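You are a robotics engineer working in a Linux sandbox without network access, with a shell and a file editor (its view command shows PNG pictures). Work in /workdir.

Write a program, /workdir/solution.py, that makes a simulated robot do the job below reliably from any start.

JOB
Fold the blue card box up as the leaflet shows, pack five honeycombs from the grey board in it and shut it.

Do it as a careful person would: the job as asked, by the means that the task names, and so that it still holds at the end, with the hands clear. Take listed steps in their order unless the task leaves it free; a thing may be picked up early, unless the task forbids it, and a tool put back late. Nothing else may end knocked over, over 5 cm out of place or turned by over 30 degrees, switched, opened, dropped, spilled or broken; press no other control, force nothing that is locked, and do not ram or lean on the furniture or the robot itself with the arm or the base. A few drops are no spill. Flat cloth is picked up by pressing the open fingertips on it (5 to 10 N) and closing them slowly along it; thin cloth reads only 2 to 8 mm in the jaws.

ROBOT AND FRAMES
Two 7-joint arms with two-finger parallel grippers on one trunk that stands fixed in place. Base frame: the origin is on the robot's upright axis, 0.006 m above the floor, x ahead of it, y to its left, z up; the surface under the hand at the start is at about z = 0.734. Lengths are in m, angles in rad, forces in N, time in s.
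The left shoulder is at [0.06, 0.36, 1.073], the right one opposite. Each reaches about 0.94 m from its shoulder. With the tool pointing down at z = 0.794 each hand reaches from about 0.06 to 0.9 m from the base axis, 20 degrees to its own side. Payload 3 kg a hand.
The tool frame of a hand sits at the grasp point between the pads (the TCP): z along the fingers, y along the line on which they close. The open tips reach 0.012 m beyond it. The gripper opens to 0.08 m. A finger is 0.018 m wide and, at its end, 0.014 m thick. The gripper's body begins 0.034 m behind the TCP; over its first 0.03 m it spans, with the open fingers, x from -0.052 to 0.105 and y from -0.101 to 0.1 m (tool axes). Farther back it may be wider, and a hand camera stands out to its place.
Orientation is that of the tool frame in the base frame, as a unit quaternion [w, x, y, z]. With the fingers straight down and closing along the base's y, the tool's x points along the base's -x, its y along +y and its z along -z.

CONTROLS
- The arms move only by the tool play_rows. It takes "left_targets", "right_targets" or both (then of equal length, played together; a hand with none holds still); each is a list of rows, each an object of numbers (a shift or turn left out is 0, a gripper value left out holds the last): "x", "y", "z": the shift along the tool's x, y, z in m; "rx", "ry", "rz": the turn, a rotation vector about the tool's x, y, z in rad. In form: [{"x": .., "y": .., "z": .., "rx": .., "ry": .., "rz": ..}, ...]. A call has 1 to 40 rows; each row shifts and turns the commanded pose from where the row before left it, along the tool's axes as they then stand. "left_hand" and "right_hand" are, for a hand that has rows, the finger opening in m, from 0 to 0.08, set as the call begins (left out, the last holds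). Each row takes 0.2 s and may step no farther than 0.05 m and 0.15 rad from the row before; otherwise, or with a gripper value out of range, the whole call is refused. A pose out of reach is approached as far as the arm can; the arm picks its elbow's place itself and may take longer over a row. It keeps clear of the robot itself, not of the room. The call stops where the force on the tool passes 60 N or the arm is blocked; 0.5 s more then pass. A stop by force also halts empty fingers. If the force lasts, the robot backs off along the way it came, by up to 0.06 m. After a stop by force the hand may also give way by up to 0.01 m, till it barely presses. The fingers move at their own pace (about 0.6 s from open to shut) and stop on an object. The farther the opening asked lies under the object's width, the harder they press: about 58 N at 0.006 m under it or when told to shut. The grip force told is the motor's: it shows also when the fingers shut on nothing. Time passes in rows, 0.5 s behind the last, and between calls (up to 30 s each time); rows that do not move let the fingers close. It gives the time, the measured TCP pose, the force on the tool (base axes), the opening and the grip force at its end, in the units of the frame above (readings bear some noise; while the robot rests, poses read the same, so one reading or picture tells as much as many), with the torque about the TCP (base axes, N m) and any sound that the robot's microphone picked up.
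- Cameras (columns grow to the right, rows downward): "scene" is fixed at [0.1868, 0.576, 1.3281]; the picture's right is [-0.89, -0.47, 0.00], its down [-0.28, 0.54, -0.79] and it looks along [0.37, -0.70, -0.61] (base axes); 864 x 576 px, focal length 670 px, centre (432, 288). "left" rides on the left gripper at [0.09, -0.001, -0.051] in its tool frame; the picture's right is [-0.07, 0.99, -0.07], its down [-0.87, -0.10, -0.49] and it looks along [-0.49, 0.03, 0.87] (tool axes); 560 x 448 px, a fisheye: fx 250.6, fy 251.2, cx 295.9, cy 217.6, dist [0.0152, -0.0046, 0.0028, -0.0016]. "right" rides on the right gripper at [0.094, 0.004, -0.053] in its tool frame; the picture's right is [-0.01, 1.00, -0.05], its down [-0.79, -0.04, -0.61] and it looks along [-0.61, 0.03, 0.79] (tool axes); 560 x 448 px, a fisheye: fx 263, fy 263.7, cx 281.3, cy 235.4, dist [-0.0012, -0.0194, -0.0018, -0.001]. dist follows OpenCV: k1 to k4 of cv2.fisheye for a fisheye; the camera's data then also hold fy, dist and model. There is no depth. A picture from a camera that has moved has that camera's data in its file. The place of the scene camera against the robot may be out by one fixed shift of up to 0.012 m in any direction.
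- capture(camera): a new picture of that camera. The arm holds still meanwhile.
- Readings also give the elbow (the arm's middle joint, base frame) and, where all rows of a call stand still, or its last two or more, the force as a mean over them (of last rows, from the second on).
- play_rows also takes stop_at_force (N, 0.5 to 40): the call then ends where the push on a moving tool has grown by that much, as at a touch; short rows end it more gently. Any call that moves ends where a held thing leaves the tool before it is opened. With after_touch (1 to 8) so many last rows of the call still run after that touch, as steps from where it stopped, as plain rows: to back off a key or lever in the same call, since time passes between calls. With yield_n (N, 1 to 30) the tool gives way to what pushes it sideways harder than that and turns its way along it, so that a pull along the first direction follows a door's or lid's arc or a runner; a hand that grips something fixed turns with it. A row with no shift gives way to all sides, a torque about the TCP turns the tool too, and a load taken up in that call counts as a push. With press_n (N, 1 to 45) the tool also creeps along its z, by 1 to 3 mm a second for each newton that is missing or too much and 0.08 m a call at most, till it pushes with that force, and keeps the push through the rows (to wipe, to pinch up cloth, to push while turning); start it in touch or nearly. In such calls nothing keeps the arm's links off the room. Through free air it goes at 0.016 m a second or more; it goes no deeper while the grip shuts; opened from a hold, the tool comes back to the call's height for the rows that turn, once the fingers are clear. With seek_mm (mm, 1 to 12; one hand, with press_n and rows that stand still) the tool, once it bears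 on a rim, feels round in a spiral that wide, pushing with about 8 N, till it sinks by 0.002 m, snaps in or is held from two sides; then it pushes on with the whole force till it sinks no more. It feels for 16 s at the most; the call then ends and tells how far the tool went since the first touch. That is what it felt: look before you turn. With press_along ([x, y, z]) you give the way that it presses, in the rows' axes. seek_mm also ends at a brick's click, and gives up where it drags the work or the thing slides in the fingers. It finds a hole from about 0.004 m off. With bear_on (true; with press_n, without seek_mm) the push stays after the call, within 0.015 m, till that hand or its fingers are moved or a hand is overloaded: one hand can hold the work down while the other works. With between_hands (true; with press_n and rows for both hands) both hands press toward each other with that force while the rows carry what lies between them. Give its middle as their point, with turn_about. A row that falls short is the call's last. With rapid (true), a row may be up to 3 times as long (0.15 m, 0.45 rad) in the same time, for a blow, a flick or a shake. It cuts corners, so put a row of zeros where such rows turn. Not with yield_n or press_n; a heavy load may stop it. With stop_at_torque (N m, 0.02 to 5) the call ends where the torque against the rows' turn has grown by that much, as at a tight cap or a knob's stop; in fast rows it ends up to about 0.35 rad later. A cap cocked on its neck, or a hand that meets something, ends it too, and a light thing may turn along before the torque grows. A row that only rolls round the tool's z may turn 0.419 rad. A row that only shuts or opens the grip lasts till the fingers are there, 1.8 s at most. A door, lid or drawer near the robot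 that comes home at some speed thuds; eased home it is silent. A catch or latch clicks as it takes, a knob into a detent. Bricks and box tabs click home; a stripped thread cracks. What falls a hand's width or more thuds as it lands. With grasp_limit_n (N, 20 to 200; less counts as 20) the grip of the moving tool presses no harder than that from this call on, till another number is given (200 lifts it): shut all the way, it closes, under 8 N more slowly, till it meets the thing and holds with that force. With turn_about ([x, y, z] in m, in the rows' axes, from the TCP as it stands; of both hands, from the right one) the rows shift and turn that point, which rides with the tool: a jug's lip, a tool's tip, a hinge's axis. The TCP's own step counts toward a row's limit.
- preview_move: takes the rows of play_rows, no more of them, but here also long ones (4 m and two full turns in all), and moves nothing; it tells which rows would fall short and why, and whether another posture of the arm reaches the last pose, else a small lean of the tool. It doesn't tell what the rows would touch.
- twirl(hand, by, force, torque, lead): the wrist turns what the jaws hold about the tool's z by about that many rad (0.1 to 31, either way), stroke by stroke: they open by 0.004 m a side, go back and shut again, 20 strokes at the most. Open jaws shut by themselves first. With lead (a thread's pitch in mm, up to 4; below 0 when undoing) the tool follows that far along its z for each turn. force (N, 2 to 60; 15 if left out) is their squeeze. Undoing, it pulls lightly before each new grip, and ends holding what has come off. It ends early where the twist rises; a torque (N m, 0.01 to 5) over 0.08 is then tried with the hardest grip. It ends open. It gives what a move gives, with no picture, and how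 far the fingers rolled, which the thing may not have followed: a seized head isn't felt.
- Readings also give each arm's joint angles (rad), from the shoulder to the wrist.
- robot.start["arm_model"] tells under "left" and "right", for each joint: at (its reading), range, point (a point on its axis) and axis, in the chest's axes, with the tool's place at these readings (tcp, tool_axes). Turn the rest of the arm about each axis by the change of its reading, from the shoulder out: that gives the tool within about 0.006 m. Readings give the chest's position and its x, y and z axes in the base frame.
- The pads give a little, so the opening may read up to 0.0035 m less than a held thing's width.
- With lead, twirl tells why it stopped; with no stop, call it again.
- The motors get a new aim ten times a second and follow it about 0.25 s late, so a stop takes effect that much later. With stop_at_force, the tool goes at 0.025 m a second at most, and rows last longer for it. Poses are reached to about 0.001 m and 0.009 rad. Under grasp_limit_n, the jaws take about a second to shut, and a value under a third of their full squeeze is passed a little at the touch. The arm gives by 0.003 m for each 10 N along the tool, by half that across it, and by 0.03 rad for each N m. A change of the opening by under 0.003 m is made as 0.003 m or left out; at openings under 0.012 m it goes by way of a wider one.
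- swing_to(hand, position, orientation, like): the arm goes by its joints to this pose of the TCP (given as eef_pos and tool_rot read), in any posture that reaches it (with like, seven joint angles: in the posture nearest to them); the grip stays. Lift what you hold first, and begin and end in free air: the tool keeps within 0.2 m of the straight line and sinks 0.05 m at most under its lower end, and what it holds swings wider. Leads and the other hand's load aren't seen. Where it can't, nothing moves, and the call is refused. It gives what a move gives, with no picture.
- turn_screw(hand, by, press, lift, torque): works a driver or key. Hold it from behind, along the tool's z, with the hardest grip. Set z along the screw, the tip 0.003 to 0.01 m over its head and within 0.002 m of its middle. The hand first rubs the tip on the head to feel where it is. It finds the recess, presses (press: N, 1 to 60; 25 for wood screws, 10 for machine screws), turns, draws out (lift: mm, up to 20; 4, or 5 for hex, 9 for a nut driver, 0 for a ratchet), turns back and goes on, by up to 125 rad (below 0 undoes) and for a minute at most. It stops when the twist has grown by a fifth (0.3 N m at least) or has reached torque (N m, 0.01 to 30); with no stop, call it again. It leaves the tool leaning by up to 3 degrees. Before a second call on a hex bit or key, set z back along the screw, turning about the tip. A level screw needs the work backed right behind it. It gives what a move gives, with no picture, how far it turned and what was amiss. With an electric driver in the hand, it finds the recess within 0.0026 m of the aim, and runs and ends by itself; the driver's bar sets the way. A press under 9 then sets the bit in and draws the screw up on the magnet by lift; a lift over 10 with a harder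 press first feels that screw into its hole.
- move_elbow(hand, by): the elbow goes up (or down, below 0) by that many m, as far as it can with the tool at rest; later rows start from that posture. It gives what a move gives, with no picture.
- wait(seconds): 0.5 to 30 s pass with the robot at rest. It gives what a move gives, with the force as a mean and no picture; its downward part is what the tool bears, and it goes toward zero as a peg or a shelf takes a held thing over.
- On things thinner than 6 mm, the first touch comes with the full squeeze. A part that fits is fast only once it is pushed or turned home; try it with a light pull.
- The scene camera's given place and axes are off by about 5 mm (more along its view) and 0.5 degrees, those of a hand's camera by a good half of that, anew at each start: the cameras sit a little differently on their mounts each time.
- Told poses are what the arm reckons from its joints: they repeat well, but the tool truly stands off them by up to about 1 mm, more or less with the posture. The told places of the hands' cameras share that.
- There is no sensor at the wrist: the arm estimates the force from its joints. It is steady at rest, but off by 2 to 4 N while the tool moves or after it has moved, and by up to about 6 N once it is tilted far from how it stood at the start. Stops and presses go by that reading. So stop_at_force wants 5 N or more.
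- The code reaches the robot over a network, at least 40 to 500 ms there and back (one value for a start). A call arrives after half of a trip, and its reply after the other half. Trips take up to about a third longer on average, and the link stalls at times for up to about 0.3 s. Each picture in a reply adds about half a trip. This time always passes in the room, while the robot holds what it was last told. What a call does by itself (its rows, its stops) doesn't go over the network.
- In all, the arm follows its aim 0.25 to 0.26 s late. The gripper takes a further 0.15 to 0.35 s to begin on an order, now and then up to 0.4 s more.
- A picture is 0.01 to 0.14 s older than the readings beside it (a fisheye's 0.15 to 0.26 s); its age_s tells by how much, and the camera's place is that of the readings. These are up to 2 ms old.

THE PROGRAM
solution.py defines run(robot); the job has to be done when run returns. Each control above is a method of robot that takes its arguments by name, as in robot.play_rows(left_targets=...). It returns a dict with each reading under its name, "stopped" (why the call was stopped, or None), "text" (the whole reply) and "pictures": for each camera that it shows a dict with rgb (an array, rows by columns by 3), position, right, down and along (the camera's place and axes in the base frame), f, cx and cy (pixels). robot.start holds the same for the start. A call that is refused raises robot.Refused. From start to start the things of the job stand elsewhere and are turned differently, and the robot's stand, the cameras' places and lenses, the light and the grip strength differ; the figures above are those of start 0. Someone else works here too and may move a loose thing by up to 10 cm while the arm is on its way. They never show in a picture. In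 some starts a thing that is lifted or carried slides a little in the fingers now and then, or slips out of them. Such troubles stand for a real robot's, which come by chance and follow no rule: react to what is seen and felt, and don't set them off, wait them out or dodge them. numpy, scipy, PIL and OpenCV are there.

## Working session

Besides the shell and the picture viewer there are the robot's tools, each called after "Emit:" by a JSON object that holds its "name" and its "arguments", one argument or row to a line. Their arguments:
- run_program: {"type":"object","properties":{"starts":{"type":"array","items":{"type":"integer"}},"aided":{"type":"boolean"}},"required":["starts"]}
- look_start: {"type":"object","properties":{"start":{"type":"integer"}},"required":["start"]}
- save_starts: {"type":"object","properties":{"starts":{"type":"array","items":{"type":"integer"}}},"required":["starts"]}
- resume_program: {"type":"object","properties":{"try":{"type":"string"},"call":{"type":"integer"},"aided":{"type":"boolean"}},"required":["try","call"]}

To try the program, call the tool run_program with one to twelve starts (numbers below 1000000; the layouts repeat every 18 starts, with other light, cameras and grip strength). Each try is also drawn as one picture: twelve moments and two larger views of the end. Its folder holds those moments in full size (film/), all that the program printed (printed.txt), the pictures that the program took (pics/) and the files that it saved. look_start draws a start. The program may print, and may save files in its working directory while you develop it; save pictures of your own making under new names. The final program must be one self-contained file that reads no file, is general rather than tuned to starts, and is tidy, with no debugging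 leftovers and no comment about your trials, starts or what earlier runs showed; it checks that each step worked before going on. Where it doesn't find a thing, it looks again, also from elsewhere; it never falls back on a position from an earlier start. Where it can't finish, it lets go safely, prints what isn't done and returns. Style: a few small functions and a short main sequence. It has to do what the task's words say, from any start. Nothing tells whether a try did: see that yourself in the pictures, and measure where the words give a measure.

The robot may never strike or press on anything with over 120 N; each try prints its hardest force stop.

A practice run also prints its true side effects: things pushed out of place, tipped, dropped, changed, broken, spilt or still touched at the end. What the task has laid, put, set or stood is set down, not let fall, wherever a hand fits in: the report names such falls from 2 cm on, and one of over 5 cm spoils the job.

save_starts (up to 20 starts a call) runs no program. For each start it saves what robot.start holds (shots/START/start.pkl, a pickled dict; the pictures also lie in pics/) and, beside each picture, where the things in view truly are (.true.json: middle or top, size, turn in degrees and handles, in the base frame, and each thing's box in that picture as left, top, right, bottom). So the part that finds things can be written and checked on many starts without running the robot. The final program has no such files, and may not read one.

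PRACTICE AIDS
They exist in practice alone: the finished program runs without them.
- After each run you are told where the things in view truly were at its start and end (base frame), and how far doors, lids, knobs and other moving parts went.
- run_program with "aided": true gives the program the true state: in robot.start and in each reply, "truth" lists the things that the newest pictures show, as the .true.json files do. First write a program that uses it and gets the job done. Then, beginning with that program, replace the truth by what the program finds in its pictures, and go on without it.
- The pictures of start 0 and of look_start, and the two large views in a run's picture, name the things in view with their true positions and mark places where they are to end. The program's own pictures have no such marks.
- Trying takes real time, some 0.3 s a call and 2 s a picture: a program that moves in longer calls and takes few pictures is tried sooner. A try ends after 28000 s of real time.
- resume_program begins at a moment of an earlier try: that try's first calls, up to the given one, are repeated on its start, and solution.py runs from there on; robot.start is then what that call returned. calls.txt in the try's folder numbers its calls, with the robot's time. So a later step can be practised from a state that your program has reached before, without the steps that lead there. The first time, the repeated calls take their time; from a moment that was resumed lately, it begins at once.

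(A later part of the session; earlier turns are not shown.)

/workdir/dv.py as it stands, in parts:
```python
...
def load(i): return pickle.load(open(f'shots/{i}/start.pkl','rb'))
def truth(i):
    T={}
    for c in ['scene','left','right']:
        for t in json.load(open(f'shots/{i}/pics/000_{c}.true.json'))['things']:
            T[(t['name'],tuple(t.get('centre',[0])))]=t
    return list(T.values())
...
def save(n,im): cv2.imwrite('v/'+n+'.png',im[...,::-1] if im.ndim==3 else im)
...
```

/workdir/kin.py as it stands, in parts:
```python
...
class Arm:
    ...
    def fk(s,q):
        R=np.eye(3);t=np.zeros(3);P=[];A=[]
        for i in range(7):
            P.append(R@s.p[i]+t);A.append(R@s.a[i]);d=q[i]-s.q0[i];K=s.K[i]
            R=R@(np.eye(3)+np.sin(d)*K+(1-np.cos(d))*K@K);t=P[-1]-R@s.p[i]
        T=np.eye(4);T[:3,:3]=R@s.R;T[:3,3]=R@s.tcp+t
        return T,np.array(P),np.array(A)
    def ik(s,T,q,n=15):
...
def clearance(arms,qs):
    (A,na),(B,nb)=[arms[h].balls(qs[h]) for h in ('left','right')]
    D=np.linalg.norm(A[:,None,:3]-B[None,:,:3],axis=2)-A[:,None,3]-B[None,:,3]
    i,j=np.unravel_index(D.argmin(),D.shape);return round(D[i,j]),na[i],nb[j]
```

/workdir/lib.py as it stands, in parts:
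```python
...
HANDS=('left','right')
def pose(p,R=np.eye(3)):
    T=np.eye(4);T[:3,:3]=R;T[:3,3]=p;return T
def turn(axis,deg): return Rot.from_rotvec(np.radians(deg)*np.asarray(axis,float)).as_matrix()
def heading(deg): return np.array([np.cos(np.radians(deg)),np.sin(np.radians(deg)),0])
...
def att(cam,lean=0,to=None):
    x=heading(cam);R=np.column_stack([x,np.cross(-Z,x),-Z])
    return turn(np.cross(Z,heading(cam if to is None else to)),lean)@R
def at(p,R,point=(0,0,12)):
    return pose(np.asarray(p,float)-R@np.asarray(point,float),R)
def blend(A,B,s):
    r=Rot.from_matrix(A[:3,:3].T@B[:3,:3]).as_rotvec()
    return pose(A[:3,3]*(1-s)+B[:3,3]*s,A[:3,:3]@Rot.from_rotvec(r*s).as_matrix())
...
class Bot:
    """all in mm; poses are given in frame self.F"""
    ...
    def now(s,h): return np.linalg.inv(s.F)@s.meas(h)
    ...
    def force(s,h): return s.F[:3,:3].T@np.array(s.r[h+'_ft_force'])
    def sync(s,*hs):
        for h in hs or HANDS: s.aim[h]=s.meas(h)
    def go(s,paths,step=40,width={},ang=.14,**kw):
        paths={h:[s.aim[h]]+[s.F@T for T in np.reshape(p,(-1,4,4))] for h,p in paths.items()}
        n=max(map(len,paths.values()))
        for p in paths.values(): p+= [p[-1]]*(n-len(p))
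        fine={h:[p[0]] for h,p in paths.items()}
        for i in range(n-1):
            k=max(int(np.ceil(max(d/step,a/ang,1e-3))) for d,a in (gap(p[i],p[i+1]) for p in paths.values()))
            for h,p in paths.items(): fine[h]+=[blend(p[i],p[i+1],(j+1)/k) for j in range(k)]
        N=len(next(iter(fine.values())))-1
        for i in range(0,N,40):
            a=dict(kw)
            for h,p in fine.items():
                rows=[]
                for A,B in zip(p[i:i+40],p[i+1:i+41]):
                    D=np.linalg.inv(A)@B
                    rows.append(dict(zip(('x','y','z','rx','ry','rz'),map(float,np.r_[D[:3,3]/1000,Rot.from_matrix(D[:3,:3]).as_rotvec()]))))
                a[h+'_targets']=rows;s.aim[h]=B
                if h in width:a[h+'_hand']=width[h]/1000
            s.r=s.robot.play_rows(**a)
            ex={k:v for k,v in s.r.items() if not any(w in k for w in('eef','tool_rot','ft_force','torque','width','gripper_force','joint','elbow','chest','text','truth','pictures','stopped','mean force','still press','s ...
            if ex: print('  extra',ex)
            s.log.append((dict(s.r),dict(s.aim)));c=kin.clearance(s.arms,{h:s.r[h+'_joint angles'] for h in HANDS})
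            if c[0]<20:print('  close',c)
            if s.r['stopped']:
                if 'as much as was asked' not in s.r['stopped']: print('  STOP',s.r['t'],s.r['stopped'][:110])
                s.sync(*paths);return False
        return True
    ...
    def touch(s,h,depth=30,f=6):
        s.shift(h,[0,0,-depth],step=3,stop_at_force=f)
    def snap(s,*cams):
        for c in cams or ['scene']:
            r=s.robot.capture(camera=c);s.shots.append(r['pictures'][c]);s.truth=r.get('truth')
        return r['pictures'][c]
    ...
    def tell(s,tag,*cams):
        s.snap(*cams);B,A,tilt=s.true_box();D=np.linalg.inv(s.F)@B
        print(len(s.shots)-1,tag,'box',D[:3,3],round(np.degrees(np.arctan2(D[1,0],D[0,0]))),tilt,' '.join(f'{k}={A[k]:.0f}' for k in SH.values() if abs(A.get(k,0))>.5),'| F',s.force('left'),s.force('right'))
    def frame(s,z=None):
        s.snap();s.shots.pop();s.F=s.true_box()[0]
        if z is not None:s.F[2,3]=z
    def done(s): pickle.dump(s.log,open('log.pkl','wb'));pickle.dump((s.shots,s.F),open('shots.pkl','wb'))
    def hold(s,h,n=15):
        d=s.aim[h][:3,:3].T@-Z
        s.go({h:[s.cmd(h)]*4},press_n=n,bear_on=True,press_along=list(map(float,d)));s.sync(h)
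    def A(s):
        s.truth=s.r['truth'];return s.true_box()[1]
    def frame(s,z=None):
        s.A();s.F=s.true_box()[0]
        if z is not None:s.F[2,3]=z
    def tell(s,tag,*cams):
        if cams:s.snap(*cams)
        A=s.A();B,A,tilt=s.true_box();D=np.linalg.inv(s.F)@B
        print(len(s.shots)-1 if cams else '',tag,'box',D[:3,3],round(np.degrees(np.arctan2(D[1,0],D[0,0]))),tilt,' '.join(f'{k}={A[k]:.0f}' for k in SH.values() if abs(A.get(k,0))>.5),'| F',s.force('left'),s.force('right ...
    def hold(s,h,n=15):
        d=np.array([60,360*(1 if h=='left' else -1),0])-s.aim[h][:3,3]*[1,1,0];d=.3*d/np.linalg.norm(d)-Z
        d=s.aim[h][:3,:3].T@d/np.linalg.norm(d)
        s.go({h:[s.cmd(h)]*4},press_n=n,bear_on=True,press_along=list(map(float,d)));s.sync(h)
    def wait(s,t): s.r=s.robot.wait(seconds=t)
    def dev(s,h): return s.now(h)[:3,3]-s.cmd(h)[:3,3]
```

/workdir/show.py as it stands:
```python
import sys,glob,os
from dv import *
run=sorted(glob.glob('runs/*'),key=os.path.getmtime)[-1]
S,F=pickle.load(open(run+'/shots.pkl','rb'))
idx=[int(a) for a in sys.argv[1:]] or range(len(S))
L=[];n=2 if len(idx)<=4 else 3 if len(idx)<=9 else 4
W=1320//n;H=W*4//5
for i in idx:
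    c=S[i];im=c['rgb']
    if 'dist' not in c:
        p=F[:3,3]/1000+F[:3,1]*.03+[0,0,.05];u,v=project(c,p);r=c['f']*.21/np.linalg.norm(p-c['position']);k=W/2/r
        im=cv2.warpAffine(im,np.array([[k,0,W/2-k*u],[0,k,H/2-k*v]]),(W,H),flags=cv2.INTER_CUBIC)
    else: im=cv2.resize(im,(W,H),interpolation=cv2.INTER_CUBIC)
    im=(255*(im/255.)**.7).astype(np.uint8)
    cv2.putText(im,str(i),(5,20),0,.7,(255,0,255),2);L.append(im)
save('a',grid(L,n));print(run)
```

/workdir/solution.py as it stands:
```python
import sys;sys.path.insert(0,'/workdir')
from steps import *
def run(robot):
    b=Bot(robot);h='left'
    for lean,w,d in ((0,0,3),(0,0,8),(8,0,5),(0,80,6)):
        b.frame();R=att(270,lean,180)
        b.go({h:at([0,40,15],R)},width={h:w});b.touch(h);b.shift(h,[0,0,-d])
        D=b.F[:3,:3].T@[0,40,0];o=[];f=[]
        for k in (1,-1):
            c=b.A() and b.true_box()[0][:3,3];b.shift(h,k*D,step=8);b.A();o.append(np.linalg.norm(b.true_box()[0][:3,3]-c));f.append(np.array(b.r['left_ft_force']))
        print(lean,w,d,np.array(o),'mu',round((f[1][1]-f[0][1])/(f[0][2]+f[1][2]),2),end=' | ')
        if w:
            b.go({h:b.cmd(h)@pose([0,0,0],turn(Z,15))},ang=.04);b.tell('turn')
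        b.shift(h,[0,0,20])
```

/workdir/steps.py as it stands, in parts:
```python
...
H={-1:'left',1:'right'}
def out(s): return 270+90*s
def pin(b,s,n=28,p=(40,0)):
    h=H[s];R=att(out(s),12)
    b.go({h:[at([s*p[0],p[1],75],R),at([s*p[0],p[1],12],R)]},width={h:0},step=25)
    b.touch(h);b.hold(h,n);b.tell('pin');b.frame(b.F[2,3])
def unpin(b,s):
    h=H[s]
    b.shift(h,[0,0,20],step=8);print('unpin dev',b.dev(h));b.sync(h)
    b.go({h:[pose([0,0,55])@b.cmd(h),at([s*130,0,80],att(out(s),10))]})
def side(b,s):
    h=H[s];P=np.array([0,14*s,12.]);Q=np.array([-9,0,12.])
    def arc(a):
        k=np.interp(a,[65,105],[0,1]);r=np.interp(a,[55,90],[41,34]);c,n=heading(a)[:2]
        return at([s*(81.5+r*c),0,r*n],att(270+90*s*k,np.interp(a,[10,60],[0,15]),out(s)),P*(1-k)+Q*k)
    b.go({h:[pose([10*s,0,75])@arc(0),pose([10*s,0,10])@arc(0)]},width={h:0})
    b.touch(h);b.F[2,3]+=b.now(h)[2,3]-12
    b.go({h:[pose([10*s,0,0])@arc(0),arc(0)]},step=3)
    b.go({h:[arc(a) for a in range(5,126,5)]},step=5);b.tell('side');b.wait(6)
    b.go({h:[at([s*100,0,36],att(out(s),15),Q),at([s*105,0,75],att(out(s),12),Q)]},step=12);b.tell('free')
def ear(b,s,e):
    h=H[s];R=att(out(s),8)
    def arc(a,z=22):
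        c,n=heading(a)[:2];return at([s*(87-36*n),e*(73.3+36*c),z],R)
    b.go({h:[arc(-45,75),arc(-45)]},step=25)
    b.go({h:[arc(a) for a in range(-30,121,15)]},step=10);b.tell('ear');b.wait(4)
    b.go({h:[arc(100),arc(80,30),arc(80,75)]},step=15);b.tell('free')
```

```bash
cd /workdir && python3 -c "
from dv import *
d=load(0);im=np.asarray(d['pictures']['scene']['rgb'])
src=np.float32([[39,68],[272,2],[342,176],[149,258]]);dst=np.float32([[0,0],[1260,0],[1260,890],[0,890]])
save('a',cv2.warpPerspective(im,cv2.getPerspectiveTransform(src,dst),(1260,890),flags=cv2.INTER_CUBIC))
for i in range(18):
    T=truth(i);b=[t for t in T if t['name']=='blue card box'][0];h=np.array([t['centre'] for t in T if t['name']=='honeycomb'])
    s=load(i)
    print(i,b['centre'],b['yaw'],len(h),h.mean(0).round(3),np.round(s['left_eef_pos'],2),np.round(s['right_eef_pos'],2),np.round(s['pictures']['scene']['position'],2))
"
```

```text
0 [0.515, 0.005, 0.735] -15.0 5 [ 0.545 -0.304  0.761] [0.48 0.05 0.99] [ 0.47 -0.46  1.01] [0.19 0.58 1.33]
1 [0.577, 0.007, 0.742] 19.0 5 [ 0.643 -0.296  0.766] [0.41 0.05 1.07] [ 0.42 -0.31  1.08] [ 0.56 -0.78  1.44]
2 [0.599, 0.105, 0.75] -131.0 5 [ 0.576 -0.183  0.775] [0.64 0.17 0.99] [ 0.52 -0.41  1.01] [0.33 0.67 1.41]
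3 [0.395, 0.293, 0.738] 9.0 5 [ 0.564 -0.009  0.765] [0.6  0.34 1.01] [ 0.65 -0.22  1.08] [0.11 0.73 1.54]
4 [0.573, -0.001, 0.736] 28.0 5 [ 0.426 -0.342  0.762] [ 0.62 -0.01  1.  ] [ 0.4  -0.44  1.06] [0.24 0.68 1.38]
5 [0.485, 0.137, 0.736] -53.0 5 [ 0.49  -0.15   0.763] [0.67 0.13 1.01] [ 0.54 -0.29  0.97] [0.24 0.66 1.43]
6 [0.462, 0.156, 0.736] 47.0 5 [ 0.445 -0.17   0.763] [0.66 0.19 1.03] [ 0.57 -0.3   1.  ] [0.14 0.79 1.36]
7 [0.548, 0.087, 0.738] -98.0 5 [ 0.603 -0.183  0.764] [0.48 0.07 0.97] [ 0.53 -0.42  1.04] [0.67 0.48 1.58]
8 [0.67, 0.211, 0.746] -18.0 5 [ 0.633 -0.146  0.771] [0.61 0.19 1.  ] [ 0.47 -0.23  1.07] [0.52 0.55 2.07]
9 [0.51, 0.278, 0.743] -75.0 5 [ 0.517 -0.053  0.767] [0.51 0.22 1.01] [ 0.65 -0.2   1.05] [0.19 0.68 1.52]
10 [0.441, 0.193, 0.732] -48.0 5 [ 0.577 -0.194  0.758] [0.58 0.18 1.  ] [ 0.46 -0.26  1.05] [ 0.31 -0.59  1.41]
11 [0.438, 0.039, 0.744] -85.0 5 [ 0.541 -0.227  0.771] [0.55 0.1  0.98] [ 0.41 -0.34  1.01] [ 0.32 -0.27  1.77]
12 [0.539, 0.004, 0.749] -115.0 5 [ 0.523 -0.287  0.775] [ 0.62 -0.02  1.07] [ 0.36 -0.4   1.07] [0.49 0.7  1.88]
13 [0.506, -0.126, 0.743] -140.0 5 [ 0.408 -0.342  0.769] [ 0.61 -0.05  1.06] [ 0.4  -0.56  0.98] [0.51 0.59 1.81]
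14 [0.471, 0.016, 0.75] -91.0 5 [ 0.488 -0.195  0.776] [0.41 0.05 1.05] [ 0.44 -0.29  1.01] [-0.01  0.6   1.45]
15 [0.441, 0.294, 0.742] -21.0 5 [ 0.469 -0.067  0.768] [0.44 0.3  1.03] [ 0.63 -0.18  1.02] [0.13 0.86 1.41]
16 [0.519, 0.053, 0.732] -101.0 5 [ 0.45  -0.171  0.757] [0.52 0.14 1.06] [ 0.56 -0.37  0.98] [0.14 0.78 1.72]
17 [0.546, 0.086, 0.743] -101.0 5 [ 0.485 -0.197  0.768] [0.61 0.15 0.98] [ 0.59 -0.37  1.01] [-0.02  0.85  1.67]
```

View /workdir/v/a.png

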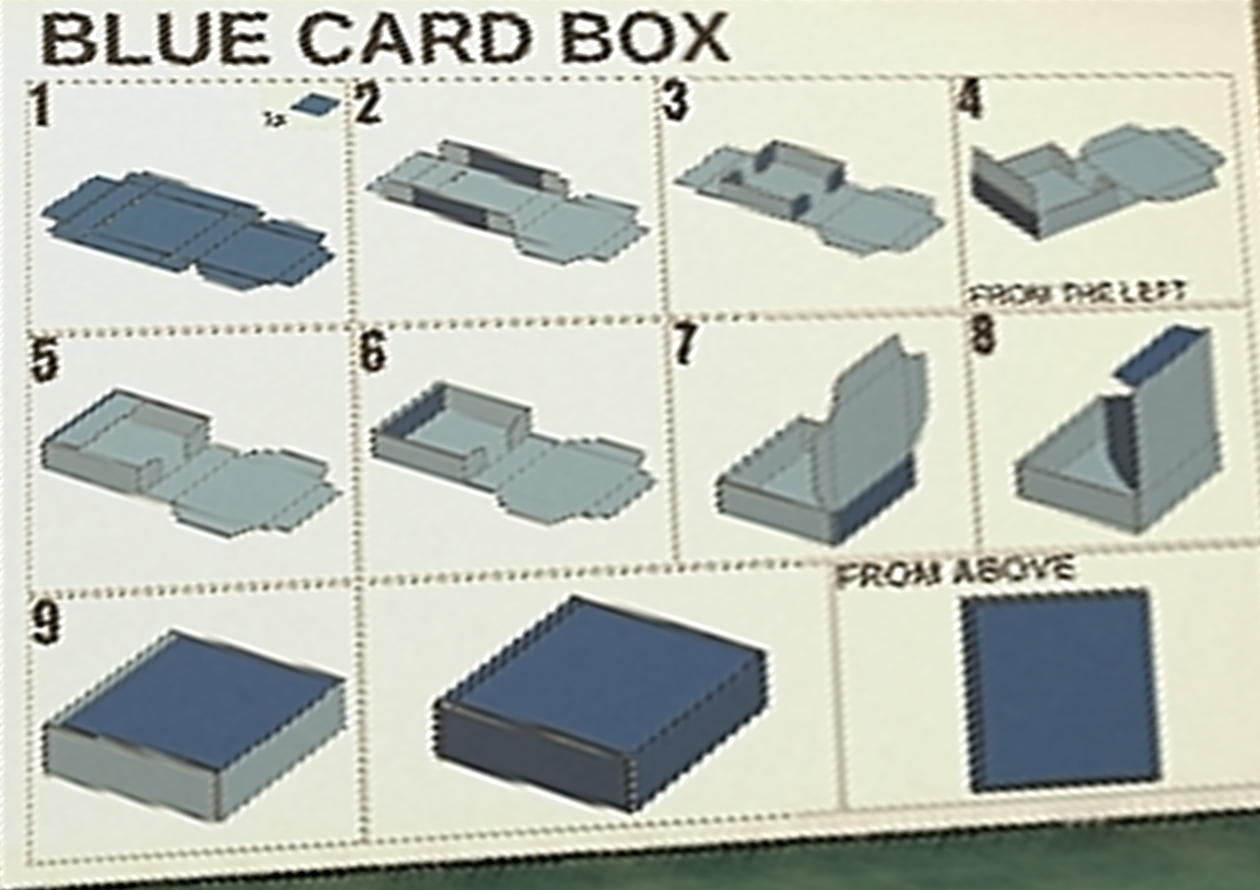

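```bash
cd /workdir && python3 - <<'E'
s=open('steps.py').read()
s=s[:s.index('def ear')]+'''def ear(b,s,e):
    h=H[s];R=att(out(s)+25*s*e,14)
    def arc(a,z=18):
        c,n=heading(a)[:2];r=np.interp(a,[10,95],[50,39]);return at([s*(85-r*n),e*(73.3+r*c),z],R)
    b.go({h:[arc(-35,75),arc(-35)]},step=25)
    o=[]
    for a in range(-20,101,20):
        ok=b.go({h:[arc(a-10),arc(a)]},step=10);A=b.A();k='LR'[s>0];o.append((a,round(A[k+'S']),round(A[k+'FB'[e>0]+'E']),round(np.linalg.norm(b.force(h)))))
        if not ok:break
    print(*o);b.wait(4)
    b.go({h:[arc(75),arc(55,25),arc(55,75)]},step=15);b.tell('free')
'''
s=s.replace("print('unpin dev',b.dev(h));","").replace("b.tell('pin');","").replace("b.tell('side');","")
open('steps.py','w').write(s)
open('solution.py','w').write('''import sys;sys.path.insert(0,'/workdir')
from steps import *
def run(robot):
    b=Bot(robot);b.frame()
    b.go({H[s]:[at([s*150,0,200],att(270+45*s)),at([s*150,0,100],att(out(s)))] for s in H})
    pin(b,1);side(b,-1);ear(b,-1,1);ear(b,-1,-1);b.tell('l','scene');unpin(b,1)
    pin(b,-1);side(b,1);ear(b,1,1);ear(b,1,-1);unpin(b,-1);b.tell('r','scene')
    b.done()
''')
E
```

```text
(no output)
```

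Emit:
{"name": "run_program", "arguments": {
  "starts": [11],
  "aided": true
}}

```text
start 11: the program ran to its end; ended at 148 s after 65 calls; force stops 0; side effects: none; picture: runs/017_start11/film.png
truly, at the start (base frame, m): blue card box middle [0.438, 0.039, 0.744], turned -85.0 degrees; honeycomb middle [0.52, -0.158, 0.771], turned -161.0 degrees; blue card box inside top [0.44, 0.039, 0.746], turned -85.0 degrees; honeycomb middle [0.473, -0.211, 0.771], turned -80.0 degrees; honeycomb middle [0.615, -0.244, 0.771], turned -127.0 degrees; honeycomb middle [0.526, -0.228, 0.771], turned -164.0 degrees; honeycomb middle [0.57, -0.295, 0.771], turned 159.0 degrees; blue card box left back ear middle [0.528, 0.15, 0.744], turned to 0.0 degrees (shut 90.0, open 0.0); blue card box back wall middle [0.537, 0.047, 0.744], turned to -0.0 degrees (shut 90.0, open 0.0); blue card box left lid wing middle [0.626, 0.148, 0.744], turned to 0.0 degrees (shut 90.0, open 0.0); blue card box lid middle [0.631, 0.054, 0.744], turned to 0.0 degrees (shut 90.0, open 0.0); blue card box left side middle [0.43, 0.142, 0.744], turned to 0.0 degrees (shut 90.0, open 0.0); blue card box right back ear middle [0.545, -0.057, 0.744], turned to 0.0 degrees (shut 90.0, open 0.0); blue card box right lid wing middle [0.641, -0.039, 0.744], turned to 0.0 degrees (shut 90.0, open 0.0); blue card box lid flap middle [0.72, 0.061, 0.744], turned to 0.0 degrees (shut 90.0, open 0.0); blue card box right side middle [0.447, -0.065, 0.744], turned to 0.0 degrees (shut 90.0, open 0.0)
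truly, at the end (base frame, m): blue card box middle [0.436, 0.039, 0.744], turned -85.0 degrees; honeycomb middle [0.52, -0.158, 0.771], turned -161.0 degrees; blue card box inside top [0.437, 0.039, 0.746], turned -85.0 degrees; honeycomb middle [0.473, -0.211, 0.771], turned -80.0 degrees; honeycomb middle [0.615, -0.244, 0.771], turned -127.0 degrees; honeycomb middle [0.526, -0.228, 0.771], turned -164.0 degrees; honeycomb middle [0.57, -0.295, 0.771], turned 159.0 degrees; blue card box right front ear middle [0.363, -0.03, 0.776], turned to 81.0 degrees (shut 90.0, open 0.0); blue card box left side middle [0.428, 0.127, 0.766], turned to 74.2 degrees (shut 90.0, open 0.0); blue card box front wall middle [0.337, 0.031, 0.744], turned to 0.0 degrees (shut 90.0, open 0.0); blue card box wall top middle [0.311, 0.029, 0.744], turned to -0.0 degrees (shut 90.0, open 0.0); blue card box inner wall middle [0.285, 0.027, 0.744], turned to -0.0 degrees (shut 90.0, open 0.0); blue card box left back ear middle [0.508, 0.109, 0.773], turned to 80.1 degrees (shut 90.0, open 0.0); blue card box right side middle [0.443, -0.05, 0.765], turned to 68.2 degrees (shut 90.0, open 0.0); blue card box left front ear middle [0.348, 0.094, 0.773], turned to 69.8 degrees (shut 90.0, open 0.0); blue card box right back ear middle [0.519, -0.021, 0.774], turned to 77.7 degrees (shut 90.0, open 0.0)
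truly, parts that move: blue card box left back ear turns from 90 (shut) to 0 (open) degrees: 0 at the start, 0 to 140.1 on the way, 80.1 at the end; blue card box back wall turns from 90 (shut) to 0 (open) degrees: -0 at the start, -0 to -0 on the way, -0 at the end; blue card box left lid wing turns from 90 (shut) to 0 (open) degrees: 0 at the start, 0 to 0 on the way, -0 at the end; blue card box lid turns from 90 (shut) to 0 (open) degrees: 0 at the start, 0 to 0 on the way, -0 at the end; blue card box left side turns from 90 (shut) to 0 (open) degrees: 0 at the start, 0 to 126.6 on the way, 74.2 at the end; blue card box right back ear turns from 90 (shut) to 0 (open) degrees: 0 at the start, 0 to 136.9 on the way, 77.7 at the end; blue card box right lid wing turns from 90 (shut) to 0 (open) degrees: 0 at the start, 0 to 0 on the way, 0 at the end; blue card box lid flap turns from 90 (shut) to 0 (open) degrees: 0 at the start, 0 to 0 on the way, 0 at the end
 free box [ 1.  -0.1 -0.9] 0 0 LS=74 | F [-0.3 -1.4 -0.9] [ 0.7 -3.4 29.6]
(-20, 74, 0, 0) (0, 74, 12, 2) (20, 79, 31, 3) (40, 82, 60, 1) (60, 85, 89, 3) (80, 85, 115, 3) (100, 75, 140, 2)
 free box [ 1.  -0.1 -0.9] 0 0 LS=69 LBE=81 | F [-1.4 -0.3 -1.2] [ 0.3 -2.8 29. ]
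(-20, 69, 3, 2) (0, 74, 15, 2) (20, 79, 33, 3) (40, 82, 61, 3) (60, 84, 89, 3) (80, 84, 114, 3) (100, 75, 138, 1)
 free box [ 1.1  0.9 -0.9] 0 0 LS=69 LFE=79 | F [-0.8 -0.7 -0.2] [ 2.3 -2.4 30.6]
0 l box [ 1.1  0.9 -0.9] 0 0 LS=69 LFE=79 | F [-0.8 -0.7 -0.2] [ 2.3 -2.4 30.6]
 free box [-1.1 -0.9 -0.5] 0 0 LS=82 RS=74 LBE=80 LFE=72 | F [ 0.1  2.5 28.5] [-0.3  0.5 -1.5]
(-20, 74, 0, 1) (0, 74, 12, 1) (20, 78, 30, 2) (40, 81, 58, 3) (60, 83, 86, 2) (80, 83, 109, 2) (100, 76, 137, 1)
 free box [-2.1 -0.8 -0.5] 0 0 LS=82 RS=70 LBE=80 RBE=78 LFE=72 | F [ 0.9  2.9 28.1] [ 0.8 -0.6 -1.5]
(-20, 70, 1, 1) (0, 74, 15, 1) (20, 79, 33, 3) (40, 83, 62, 1) (60, 85, 91, 2) (80, 84, 123, 3) (100, 74, 142, 3)
 free box [-2.1 -0.8 -0.5] 0 0 LS=82 RS=68 LBE=80 LFE=72 RFE=81 | F [ 0.3  3.1 28.2] [-1.1  0.4 -2.4]
1 r box [-2.1 -0.8 -0.5] 0 0 LS=74 RS=68 LBE=80 RBE=78 LFE=70 RFE=81 | F [-0.1  0.7  0.7] [-1.2  0.3 -1.9]
```

```bash
cd /workdir && python3 show.py && tail -3 runs/017_start11/calls.txt | cut -c1-200
```

```text
runs/017_start11
63 145.8 s play_rows
64 147.6 s play_rows
65 147.9 s capture
```

View /workdir/v/a.png

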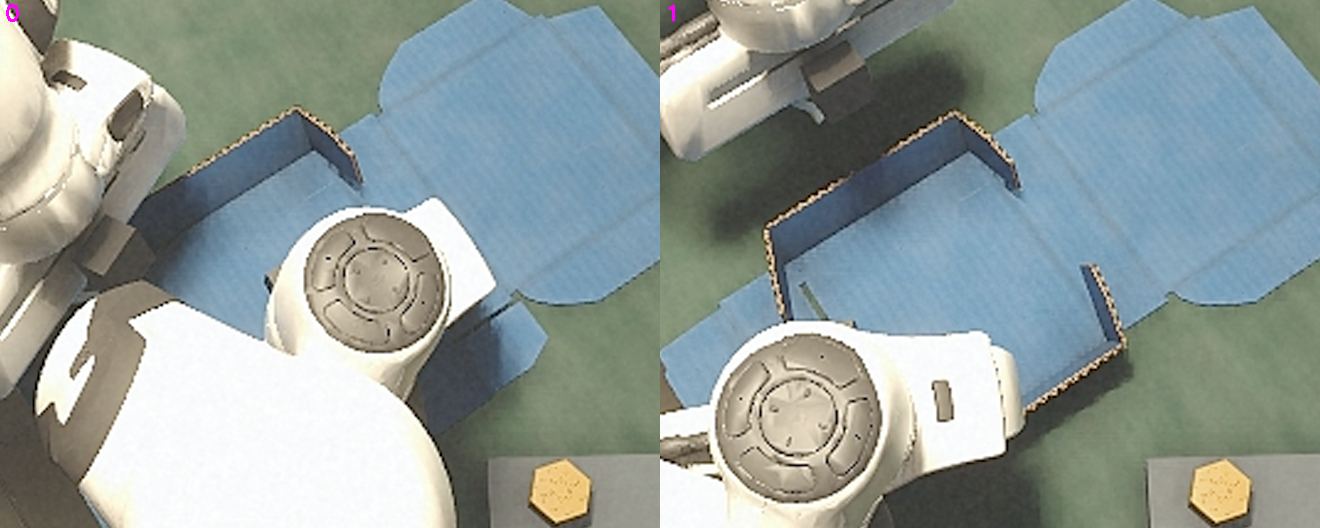

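```bash
cd /workdir && cat >> steps.py <<'E'
def pin2(b,h,p,R,n=33,top=90):
    b.go({h:[at([*p,top],R),at([*p,14],R)]},width={h:0},step=25)
    b.go({h:at([*p,4],R)},step=3);b.hold(h,n);b.frame(b.F[2,3]);b.tell('pin');print(b.now(h)[:3,3])
def rep(b,h,*ks):
    A=b.A();return '('+' '.join(str(round(A.get(k,-99))) for k in ks)+' F%d,%d,%d)'%tuple(b.force(h))
def front(b):
    h='left';W=36;P=np.array([0,14+W/2,12.])
    def arc(a):
        r=np.interp(a,[65,92],[92,84]);c,n=heading(a)[:2]
        return at([0,-76.5-r*c,r*n],att(180,np.interp(a,[5,50],[0,20]),270),P)
    def over(a):
        c,n=heading(a)[:2];r=np.interp(a,[0,90],[43,36]);return at([0,-73+r*c,48+r*n],att(180,np.interp(a,[0,30],[12,20]),270),P)
    b.go({h:[pose([0,-10,90])@arc(0),pose([0,-10,10])@arc(0)]},width={h:W})
    b.touch(h);b.F[2,3]+=b.now(h)[2,3]-12
    b.go({h:[pose([0,-10,0])@arc(0),arc(0)]},step=3)
    ks='FW','WT','IW','LS','LFE','RS'
    for a in range(15,91,15):
        if not b.go({h:[arc(a-10),arc(a-5),arc(a)]},step=5):return
        print(a,rep(b,h,*ks),end='')
    b.snap('scene')
    for a in range(75,-1,-15):
        if not b.go({h:over(a)},step=4):return
        print(a,rep(b,h,*ks),end='')
    b.snap('scene','left')
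    for z,l in (38,6),(26,0),(14,0):
        if not b.go({h:at([0,-29,z],att(180,l,270),P)},step=4):return
        print(z,rep(b,h,*ks),end='')
    b.snap('left')
E
cat > solution.py <<'E'
import sys;sys.path.insert(0,'/workdir')
from steps import *
def run(robot):
    b=Bot(robot);b.frame()
    b.go({'left':at([-100,-150,100],att(180)),'right':at([100,40,100],att(45))})
    pin2(b,'right',(15,40),att(90,10))
    front(b);b.tell('end')
    b.done()
E
python3 - <<'E'
s=open('/workdir/lib.py').read()
s=s.replace("        for i in range(0,N,40):\n","""        q={h:s.r[h+'_joint angles'] for h in HANDS};cs=[];es=[]
        for i in sorted({*range(3,N,3),N}):
            for h in fine:q[h],e=s.arms[h].ik(fine[h][i],q[h]);es.append(e)
            cs.append(kin.clearance(s.arms,q))
        if min(cs)[0]<15 or max(es)>2:print('  close',s.r['t'],min(cs),round(max(es)))
        for i in range(0,N,40):
""").replace("            if c[0]<20:print('  close',c)\n","")
open('/workdir/lib.py','w').write(s)
E
```

```text
(no output)
```

Emit:
{"name": "resume_program", "arguments": {
  "try": "017_start11",
  "call": 65,
  "aided": true
}}

```text
start 11: the program ran to its end; ended at 190 s after 26 calls; force stops 0; side effects: cake box is still touched; cake box inner is still touched; picture: runs/018_start11/film.png
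truly, at the start (base frame, m): blue card box middle [0.438, 0.039, 0.744], turned -85.0 degrees; honeycomb middle [0.52, -0.158, 0.771], turned -161.0 degrees; blue card box inside top [0.44, 0.039, 0.746], turned -85.0 degrees; honeycomb middle [0.473, -0.211, 0.771], turned -80.0 degrees; honeycomb middle [0.615, -0.244, 0.771], turned -127.0 degrees; honeycomb middle [0.526, -0.228, 0.771], turned -164.0 degrees; honeycomb middle [0.57, -0.295, 0.771], turned 159.0 degrees; blue card box left back ear middle [0.528, 0.15, 0.744], turned to 0.0 degrees (shut 90.0, open 0.0); blue card box back wall middle [0.537, 0.047, 0.744], turned to -0.0 degrees (shut 90.0, open 0.0); blue card box left lid wing middle [0.626, 0.148, 0.744], turned to 0.0 degrees (shut 90.0, open 0.0); blue card box lid middle [0.631, 0.054, 0.744], turned to 0.0 degrees (shut 90.0, open 0.0); blue card box left side middle [0.43, 0.142, 0.744], turned to 0.0 degrees (shut 90.0, open 0.0); blue card box right back ear middle [0.545, -0.057, 0.744], turned to 0.0 degrees (shut 90.0, open 0.0); blue card box right lid wing middle [0.641, -0.039, 0.744], turned to 0.0 degrees (shut 90.0, open 0.0); blue card box lid flap middle [0.72, 0.061, 0.744], turned to 0.0 degrees (shut 90.0, open 0.0); blue card box right side middle [0.447, -0.065, 0.744], turned to 0.0 degrees (shut 90.0, open 0.0)
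truly, at the end (base frame, m): blue card box middle [0.437, 0.04, 0.744], turned -85.0 degrees; honeycomb middle [0.52, -0.158, 0.771], turned -161.0 degrees; blue card box inside top [0.439, 0.04, 0.746], turned -85.0 degrees; honeycomb middle [0.473, -0.211, 0.771], turned -80.0 degrees; honeycomb middle [0.615, -0.244, 0.771], turned -127.0 degrees; honeycomb middle [0.526, -0.228, 0.771], turned -164.0 degrees; honeycomb middle [0.57, -0.295, 0.771], turned 159.0 degrees; blue card box inner wall middle [0.333, 0.031, 0.783], turned to 12.6 degrees (shut 90.0, open 0.0); blue card box wall top middle [0.319, 0.03, 0.762], turned to 92.6 degrees (shut 90.0, open 0.0); blue card box front wall middle [0.339, 0.032, 0.751], turned to 18.1 degrees (shut 90.0, open 0.0); blue card box back wall middle [0.536, 0.048, 0.744], turned to 0.0 degrees (shut 90.0, open 0.0); blue card box right back ear middle [0.521, -0.02, 0.774], turned to 77.7 degrees (shut 90.0, open 0.0); blue card box left front ear middle [0.349, 0.095, 0.773], turned to 69.8 degrees (shut 90.0, open 0.0); blue card box right front ear middle [0.365, -0.03, 0.776], turned to 81.0 degrees (shut 90.0, open 0.0); blue card box right side middle [0.444, -0.05, 0.765], turned to 68.2 degrees (shut 90.0, open 0.0); blue card box left back ear middle [0.509, 0.11, 0.773], turned to 80.1 degrees (shut 90.0, open 0.0)
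truly, parts that move: blue card box left back ear turns from 90 (shut) to 0 (open) degrees: 0 at the start, 0 to 140.1 on the way, 80.1 at the end; blue card box back wall turns from 90 (shut) to 0 (open) degrees: -0 at the start, -0 to -0 on the way, 0 at the end; blue card box left lid wing turns from 90 (shut) to 0 (open) degrees: 0 at the start, 0 to 0 on the way, -0 at the end; blue card box lid turns from 90 (shut) to 0 (open) degrees: 0 at the start, 0 to 0 on the way, -0 at the end; blue card box left side turns from 90 (shut) to 0 (open) degrees: 0 at the start, 0 to 126.6 on the way, 74.1 at the end; blue card box right back ear turns from 90 (shut) to 0 (open) degrees: 0 at the start, 0 to 136.9 on the way, 77.7 at the end; blue card box right lid wing turns from 90 (shut) to 0 (open) degrees: 0 at the start, 0 to 0 on the way, 0 at the end; blue card box lid flap turns from 90 (shut) to 0 (open) degrees: 0 at the start, 0 to 0 on the way, 0 at the end
 pin box [-0.  0.  0.] 0 0 LS=74 RS=68 LBE=80 RBE=78 LFE=70 RFE=81 | F [ 0.8  0.  -0.8] [ 5.  -3.7 36.6]
[15.4 42.2 16.2]
15 (0 0 0 74 -99 68 F0,-13,-13)30 (2 17 15 74 70 68 F-2,-11,2)45 (6 45 16 74 70 68 F1,-2,0)60 (16 57 15 -99 70 68 F1,-2,-2)  close 172.7 (5, 'bump', 'wrist') 0
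75 (29 72 13 -99 70 68 F1,-2,0)  close 176.1 (-13, 'bump', 'wrist') 0
  extra {'left hand out of reach, approached as far as the arm can': 'row 1 (row 1: the arm would meet the other arm; short by 0.004 m and 0.0 rad)'}
90 (29 72 13 -99 70 68 F1,-2,0)  close 177.1 (-21, 'bump', 'wrist') 0
  extra {'left hand out of reach, approached as far as the arm can': 'row 1 (row 1: the arm would meet the other arm; short by 0.003 m and 0.0 rad)'}
75 (29 72 13 -99 70 68 F1,-2,0)  close 178.7 (-25, 'bump', 'wrist') 0
  extra {'left hand out of reach, approached as far as the arm can': 'row 1 (row 1: the arm would meet the other arm; short by 0.003 m and 0.0 rad)'}
60 (29 72 13 -99 70 68 F1,-2,0)  close 179.7 (-25, 'bump', 'wrist') 0
  extra {'left hand out of reach, approached as far as the arm can': 'row 1 (row 1: the arm would meet the other arm; short by 0.003 m and 0.0 rad)'}
45 (29 72 13 -99 70 68 F0,-2,0)  close 180.8 (-22, 'bump', 'wrist') 0
  extra {'left hand out of reach, approached as far as the arm can': 'row 1 (row 1: the arm would meet the other arm; short by 0.003 m and 0.0 rad)'}
30 (29 72 13 -99 70 68 F0,-2,0)  close 181.8 (-16, 'bump', 'wrist') 0
15 (29 72 13 -99 70 68 F0,-2,0)  close 183.3 (-26, 'l6', 'wrist') 0
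  extra {'left hand out of reach, approached as far as the arm can': 'row 1 (row 1: the arm would meet the other arm; short by 0.003 m and 0.017 rad)'}
0 (29 72 13 -99 70 68 F0,-2,0)  close 184.3 (-45, 'l6', 'wrist') 0
  extra {'left hand out of reach, approached as far as the arm can': 'row 1 (row 1: the arm would meet the other arm; short by 0.003 m and 0.052 rad)'}
38 (29 72 13 -99 70 68 F0,-2,0)  close 186.2 (-58, 'l7', 'wrist') 0
26 (29 72 13 -99 70 68 F0,-2,0)  close 187.8 (-58, 'l7', 'wrist') 0
14 (18 93 13 -99 70 68 F-1,0,1) end box [-0.9  1.1 19.5] 0 0 RS=68 FW=18 WT=93 IW=13 LBE=80 RBE=78 LFE=70 RFE=81 | F [-1.8 -0.6  2. ] [ 2.4  0.4 34.8]
```

```bash
cd /workdir
cat > t3.py <<'E'
from lib import *
from kin import *
from dv import load
np.set_printoptions(precision=2)
d=load(11);arms={h:Arm(d,h) for h in HANDS}
for h in HANDS:
    a=arms[h];print(h,a.lim.T,a.a[0],a.p[0],a.p[1],sep='\n')
L=pickle.load(open('runs/017_start11/log.pkl','rb'))
for r,aim in L[::8]:print(np.array(r['left_joint angles']),np.array(r['right_joint angles']),clearance(arms,{h:r[h+'_joint angles'] for h in HANDS}))
L=pickle.load(open('runs/018_start11/log.pkl','rb'))
for r,aim in L[10:14]:print(np.array(r['left_joint angles']),np.array(r['right_joint angles']),clearance(arms,{h:r[h+'_joint angles'] for h in HANDS}))
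for i in range(18):print(np.array(load(i)['left_joint angles'])[:4],np.array(load(i)['right_joint angles'])[:4])
E
python3 t3.py
```

```text
left
[[-2.86 -1.73 -2.86  0.1  -2.86 -0.58 -3.65]
 [ 2.86  1.73  2.86  3.04  2.86  3.12  2.08]]
[ 0.  0. -1.]
[  60.   360.1 1073.1]
[  60.   360.1 1073.1]
right
[[-2.86 -1.73 -2.86  0.1  -2.86 -0.58 -3.65]
 [ 2.86  1.73  2.86  3.04  2.86  3.12  2.08]]
[0. 0. 1.]
[  60.  -359.9 1073.1]
[  60.  -359.9 1073.1]
[ 0.41  0.04  0.03  2.72 -0.01  0.4  -1.04] [ 0.28  0.17  0.27  2.52 -0.1   0.46 -1.02] (140, 'wrist', 'wrist')
[-0.59  0.3   0.94  2.71 -0.29  0.18 -0.88] [ 0.36  0.56  0.33  2.35  0.01  0.13 -1.03] (116, 'wrist', 'wrist')
[-0.33  0.69  0.71  2.3  -0.55  0.36 -1.12] [ 0.36  0.56  0.33  2.35  0.01  0.13 -1.03] (56, 'hand', 'hand')
[-0.49  0.69  0.91  2.56 -1.78  0.36  0.96] [ 0.37  0.56  0.33  2.35  0.01  0.13 -1.03] (50, 'l7', 'wrist')
[-0.54  0.85  0.9   2.39 -1.4   0.43  0.02] [ 0.56  0.42  0.01  2.48 -0.01  0.24  0.5 ] (70, 'l7', 'hand')
[-0.55  0.85  0.9   2.4  -1.4   0.43  0.02] [-0.14  0.84  0.68  1.96 -0.48  0.57 -1.31] (99, 'hand', 'hand')
[-0.55  0.85  0.9   2.4  -1.4   0.42  0.02] [ 0.49  0.38  0.32  2.8   0.07 -0.24 -0.52] (114, 'hand', 'hand')
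[-1.06  0.65  1.26  2.64 -1.13  0.49 -0.3 ] [ 0.44  0.21  0.41  2.72  0.11 -0.   -0.5 ] (145, 'hand', 'hand')
[ 0.22  0.29  0.71  2.63 -1.42  0.47  0.75] [ 0.15  0.77  0.56  1.98 -0.48  0.68 -2.21] (25, 'hand', 'wrist')
[-0.51  1.01  1.35  2.62 -1.76  1.18  0.67] [ 0.15  0.77  0.56  1.98 -0.48  0.68 -2.21] (3, 'bump', 'wrist')
[-0.51  1.01  1.35  2.62 -1.76  1.18  0.67] [ 0.15  0.77  0.56  1.98 -0.48  0.68 -2.21] (4, 'bump', 'wrist')
[-0.51  1.01  1.35  2.62 -1.76  1.18  0.67] [ 0.15  0.77  0.56  1.98 -0.48  0.68 -2.21] (4, 'bump', 'wrist')
[0.53 0.03 0.11 2.24] [-0.27 -0.28  0.02  2.56]
[ 0.55 -0.25  0.17  2.33] [ 0.04 -0.58  0.08  2.6 ]
[0.25 0.26 0.07 1.96] [-0.11 -0.19 -0.    2.44]
[ 0.04  0.04 -0.    2.19] [0.16 0.16 0.08 1.84]
[0.49 0.45 0.11 1.63] [-0.25 -0.61  0.03  2.67]
[0.27 0.36 0.1  1.75] [ 0.09 -0.04  0.06  2.4 ]
[0.21 0.26 0.07 1.85] [ 0.1  -0.02  0.02  2.29]
[0.46 0.01 0.14 2.33] [-0.13 -0.17  0.01  2.35]
[0.2  0.16 0.11 2.07] [ 0.18 -0.37  0.12  2.46]
[ 0.2  -0.16  0.1   2.41] [0.18 0.21 0.08 1.84]
[0.22 0.08 0.11 2.15] [ 0.12 -0.4   0.13  2.53]
[0.37 0.12 0.12 2.17] [-0.01 -0.56  0.08  2.77]
[0.5  0.4  0.11 1.53] [-0.07 -0.83 -0.04  2.78]
[0.55 0.44 0.1  1.49] [-0.58 -0.32  0.05  2.67]
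[ 0.61 -0.22  0.12  2.36] [ 0.09 -0.4   0.08  2.66]
[ 0.08 -0.43  0.08  2.63] [0.23 0.18 0.07 1.97]
[ 0.36 -0.11  0.09  2.23] [-0.02 -0.02  0.    2.33]
[0.27 0.22 0.1  2.04] [-0.01  0.02 -0.    2.21]
```

```bash
cd /workdir && cat > off.py <<'E'
from lib import *
from kin import *
from dv import load
d=load(11);arms={h:Arm(d,h) for h in HANDS}
def solve(h,T,q1=-.5):
    a=arms[h];q=a.q0.copy();T0=a.fk(q)[0];M=pose(T[:3,3]+[0,0,60],att(90 if h=='left' else 270))
    for k in np.linspace(0,1,6):q,e=a.ik(blend(T0,M,k),q)
    for _ in range(40):
        if abs(q1-q[0])<.03:break
        q[0]+=np.clip(q1-q[0],-.2,.2);q[2]-=np.clip(q1-q[0],-.15,.15);q,e=a.ik(M,q)
    for k in np.linspace(0,1,6):q,e=a.ik(blend(M,T,k),q)
    return q,e
def track(h,P,q1=-.5):
    q,e=solve(h,P[0],q1);Q=[];E=[]
    for T in P:q,e=arms[h].ik(T,q,30);Q.append(q);E.append(e)
    return Q,max(E)
FR=[pose([x,y,742],turn(Z,a)) for x,y,a in((450,0,-90),(560,0,-90),(470,240,-72))]
def other(h):return HANDS[h=='left']
def ev(h,path,holders,q1=-.5,g1=-.5,FR=FR):
    W=[track(h,[F@T for T in path],q1) for F in FR];print('worker err',[round(w[1]) for w in W])
    for name,T in holders:
        o=[]
        for F,(Q,_) in zip(FR,W):
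            g=other(h);q,e=solve(g,F@T,g1);o.append((*min(clearance(arms,{h:k,g:q}) for k in Q),round(e)))
        print(name,*o)
E
cat > t4.py <<'E'
from off import *
W=36;P=np.array([0,14+W/2,12.])
for u,ol in((0,0),(0,10),(-15,10)):
  R=lambda l:turn([0,1,0],-ol)@att(180,l,270)
  path=[at([u,-168,0],R(0),P),at([u,-141,65],R(18),P),at([u,-73,84],R(20),P),at([u,-30,48],R(12),P),at([u,-29,26],R(0),P),at([u,-29,14],R(0),P)]
  print(u,ol)
  ev('left',path,[(a,at([*a[:2],3],att(*a[2:]))) for a in[(15,40,90,10),(15,40,90,18),(50,40,90,15),(45,40,60,15),(45,35,45,15),(50,35,30,15)]])
E
time python3 t4.py
```

```text
0 0
worker err [0, 0, 0]
(15, 40, 90, 10) (-21, 'hand', 'l7', 0) (-35, 'l6', 'wrist', 0) (-61, 'l6', 'wrist', 0)
(15, 40, 90, 18) (-6, 'hand', 'hand', 0) (-24, 'l6', 'wrist', 0) (-52, 'l6', 'wrist', 13)
(50, 40, 90, 15) (-11, 'hand', 'hand', 0) (-11, 'hand', 'hand', 0) (-26, 'l6', 'wrist', 0)
(45, 40, 60, 15) (7, 'hand', 'hand', 0) (7, 'hand', 'hand', 0) (-3, 'l6', 'wrist', 0)
(45, 35, 45, 15) (9, 'hand', 'hand', 0) (9, 'hand', 'hand', 0) (9, 'hand', 'hand', 0)
(50, 35, 30, 15) (14, 'hand', 'l7', 0) (14, 'hand', 'l7', 0) (14, 'hand', 'l7', 0)
0 10
worker err [0, 0, 0]
(15, 40, 90, 10) (-20, 'hand', 'hand', 0) (-20, 'hand', 'hand', 0) (-27, 'l6', 'wrist', 0)
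(15, 40, 90, 18) (-6, 'hand', 'hand', 0) (-6, 'hand', 'hand', 0) (-27, 'l6', 'wrist', 13)
(50, 40, 90, 15) (-11, 'hand', 'hand', 0) (-11, 'hand', 'hand', 0) (-11, 'hand', 'hand', 0)
(45, 40, 60, 15) (15, 'hand', 'hand', 0) (15, 'hand', 'hand', 0) (15, 'hand', 'hand', 0)
(45, 35, 45, 15) (21, 'hand', 'hand', 0) (21, 'hand', 'hand', 0) (21, 'hand', 'hand', 0)
(50, 35, 30, 15) (30, 'hand', 'hand', 0) (30, 'hand', 'hand', 0) (30, 'hand', 'hand', 0)
-15 10
worker err [0, 0, 0]
(15, 40, 90, 10) (-20, 'hand', 'hand', 0) (-20, 'hand', 'hand', 0) (-20, 'hand', 'hand', 0)
(15, 40, 90, 18) (-6, 'hand', 'hand', 0) (-6, 'hand', 'hand', 0) (-15, 'hand', 'hand', 13)
(50, 40, 90, 15) (-11, 'hand', 'hand', 0) (-11, 'hand', 'hand', 0) (-11, 'hand', 'hand', 0)
(45, 40, 60, 15) (23, 'hand', 'hand', 0) (23, 'hand', 'hand', 0) (23, 'hand', 'hand', 0)
(45, 35, 45, 15) (31, 'hand', 'hand', 0) (31, 'hand', 'hand', 0) (31, 'hand', 'hand', 0)
(50, 35, 30, 15) (43, 'hand', 'hand', 0) (43, 'hand', 'hand', 0) (43, 'hand', 'hand', 0)
real	0m2.832s
user	0m2.822s
sys	0m0.057s
```

```bash
cd /workdir && python3 - <<'E'
s=open('/workdir/lib.py').read()
s=s.replace("            if s.r['stopped']:\n","            if any('out of reach' in k for k in ex):s.sync(*paths);return False\n            if s.r['stopped']:\n")
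open('/workdir/lib.py','w').write(s)
s=open('steps.py').read()
s=s[:s.index('def front')]+'''def front(b):
    h='left';W=36;P=np.array([0,14+W/2,12.]);R=lambda l,o=10:turn([0,1,0],-o)@att(180,l,270)
    def arc(a):
        r=np.interp(a,[0,15,65,92],[91.5,92,91,84]);c,n=heading(a)[:2];k=np.interp(a,[5,50],[0,1])
        return at([0,-76.5-r*c,r*n],R(20*k,10*k),P)
    def over(a):
        c,n=heading(a)[:2];r=np.interp(a,[0,90],[43,36]);return at([0,-73+r*c,48+r*n],R(np.interp(a,[0,30],[12,20])),P)
    b.go({h:[pose([0,-10,90])@arc(0),pose([0,-10,10])@arc(0)]},width={h:W})
    b.go({h:[pose([0,-10,0])@arc(0),arc(0)]},step=3)
    ks='FW','WT','IW','LS','LFE','RS'
    for a in range(15,91,15):
        if not b.go({h:[arc(a-10),arc(a-5),arc(a)]},step=5):return
        print(a,rep(b,h,*ks),end='')
    b.snap('scene')
    for a in range(75,-1,-15):
        if not b.go({h:over(a)},step=4):return
        print(a,rep(b,h,*ks),end='')
    b.snap('scene','left')
    for z,l in (38,6),(26,0),(14,0):
        if not b.go({h:at([0,-29,z],R(l),P)},step=4):return
        print(z,rep(b,h,*ks),end='')
    b.snap('left')
'''
open('steps.py','w').write(s)
E
sed -i "s/(15,40),att(90,10)/(45,35),att(45,14)/" solution.py
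```

```text
(no output)
```

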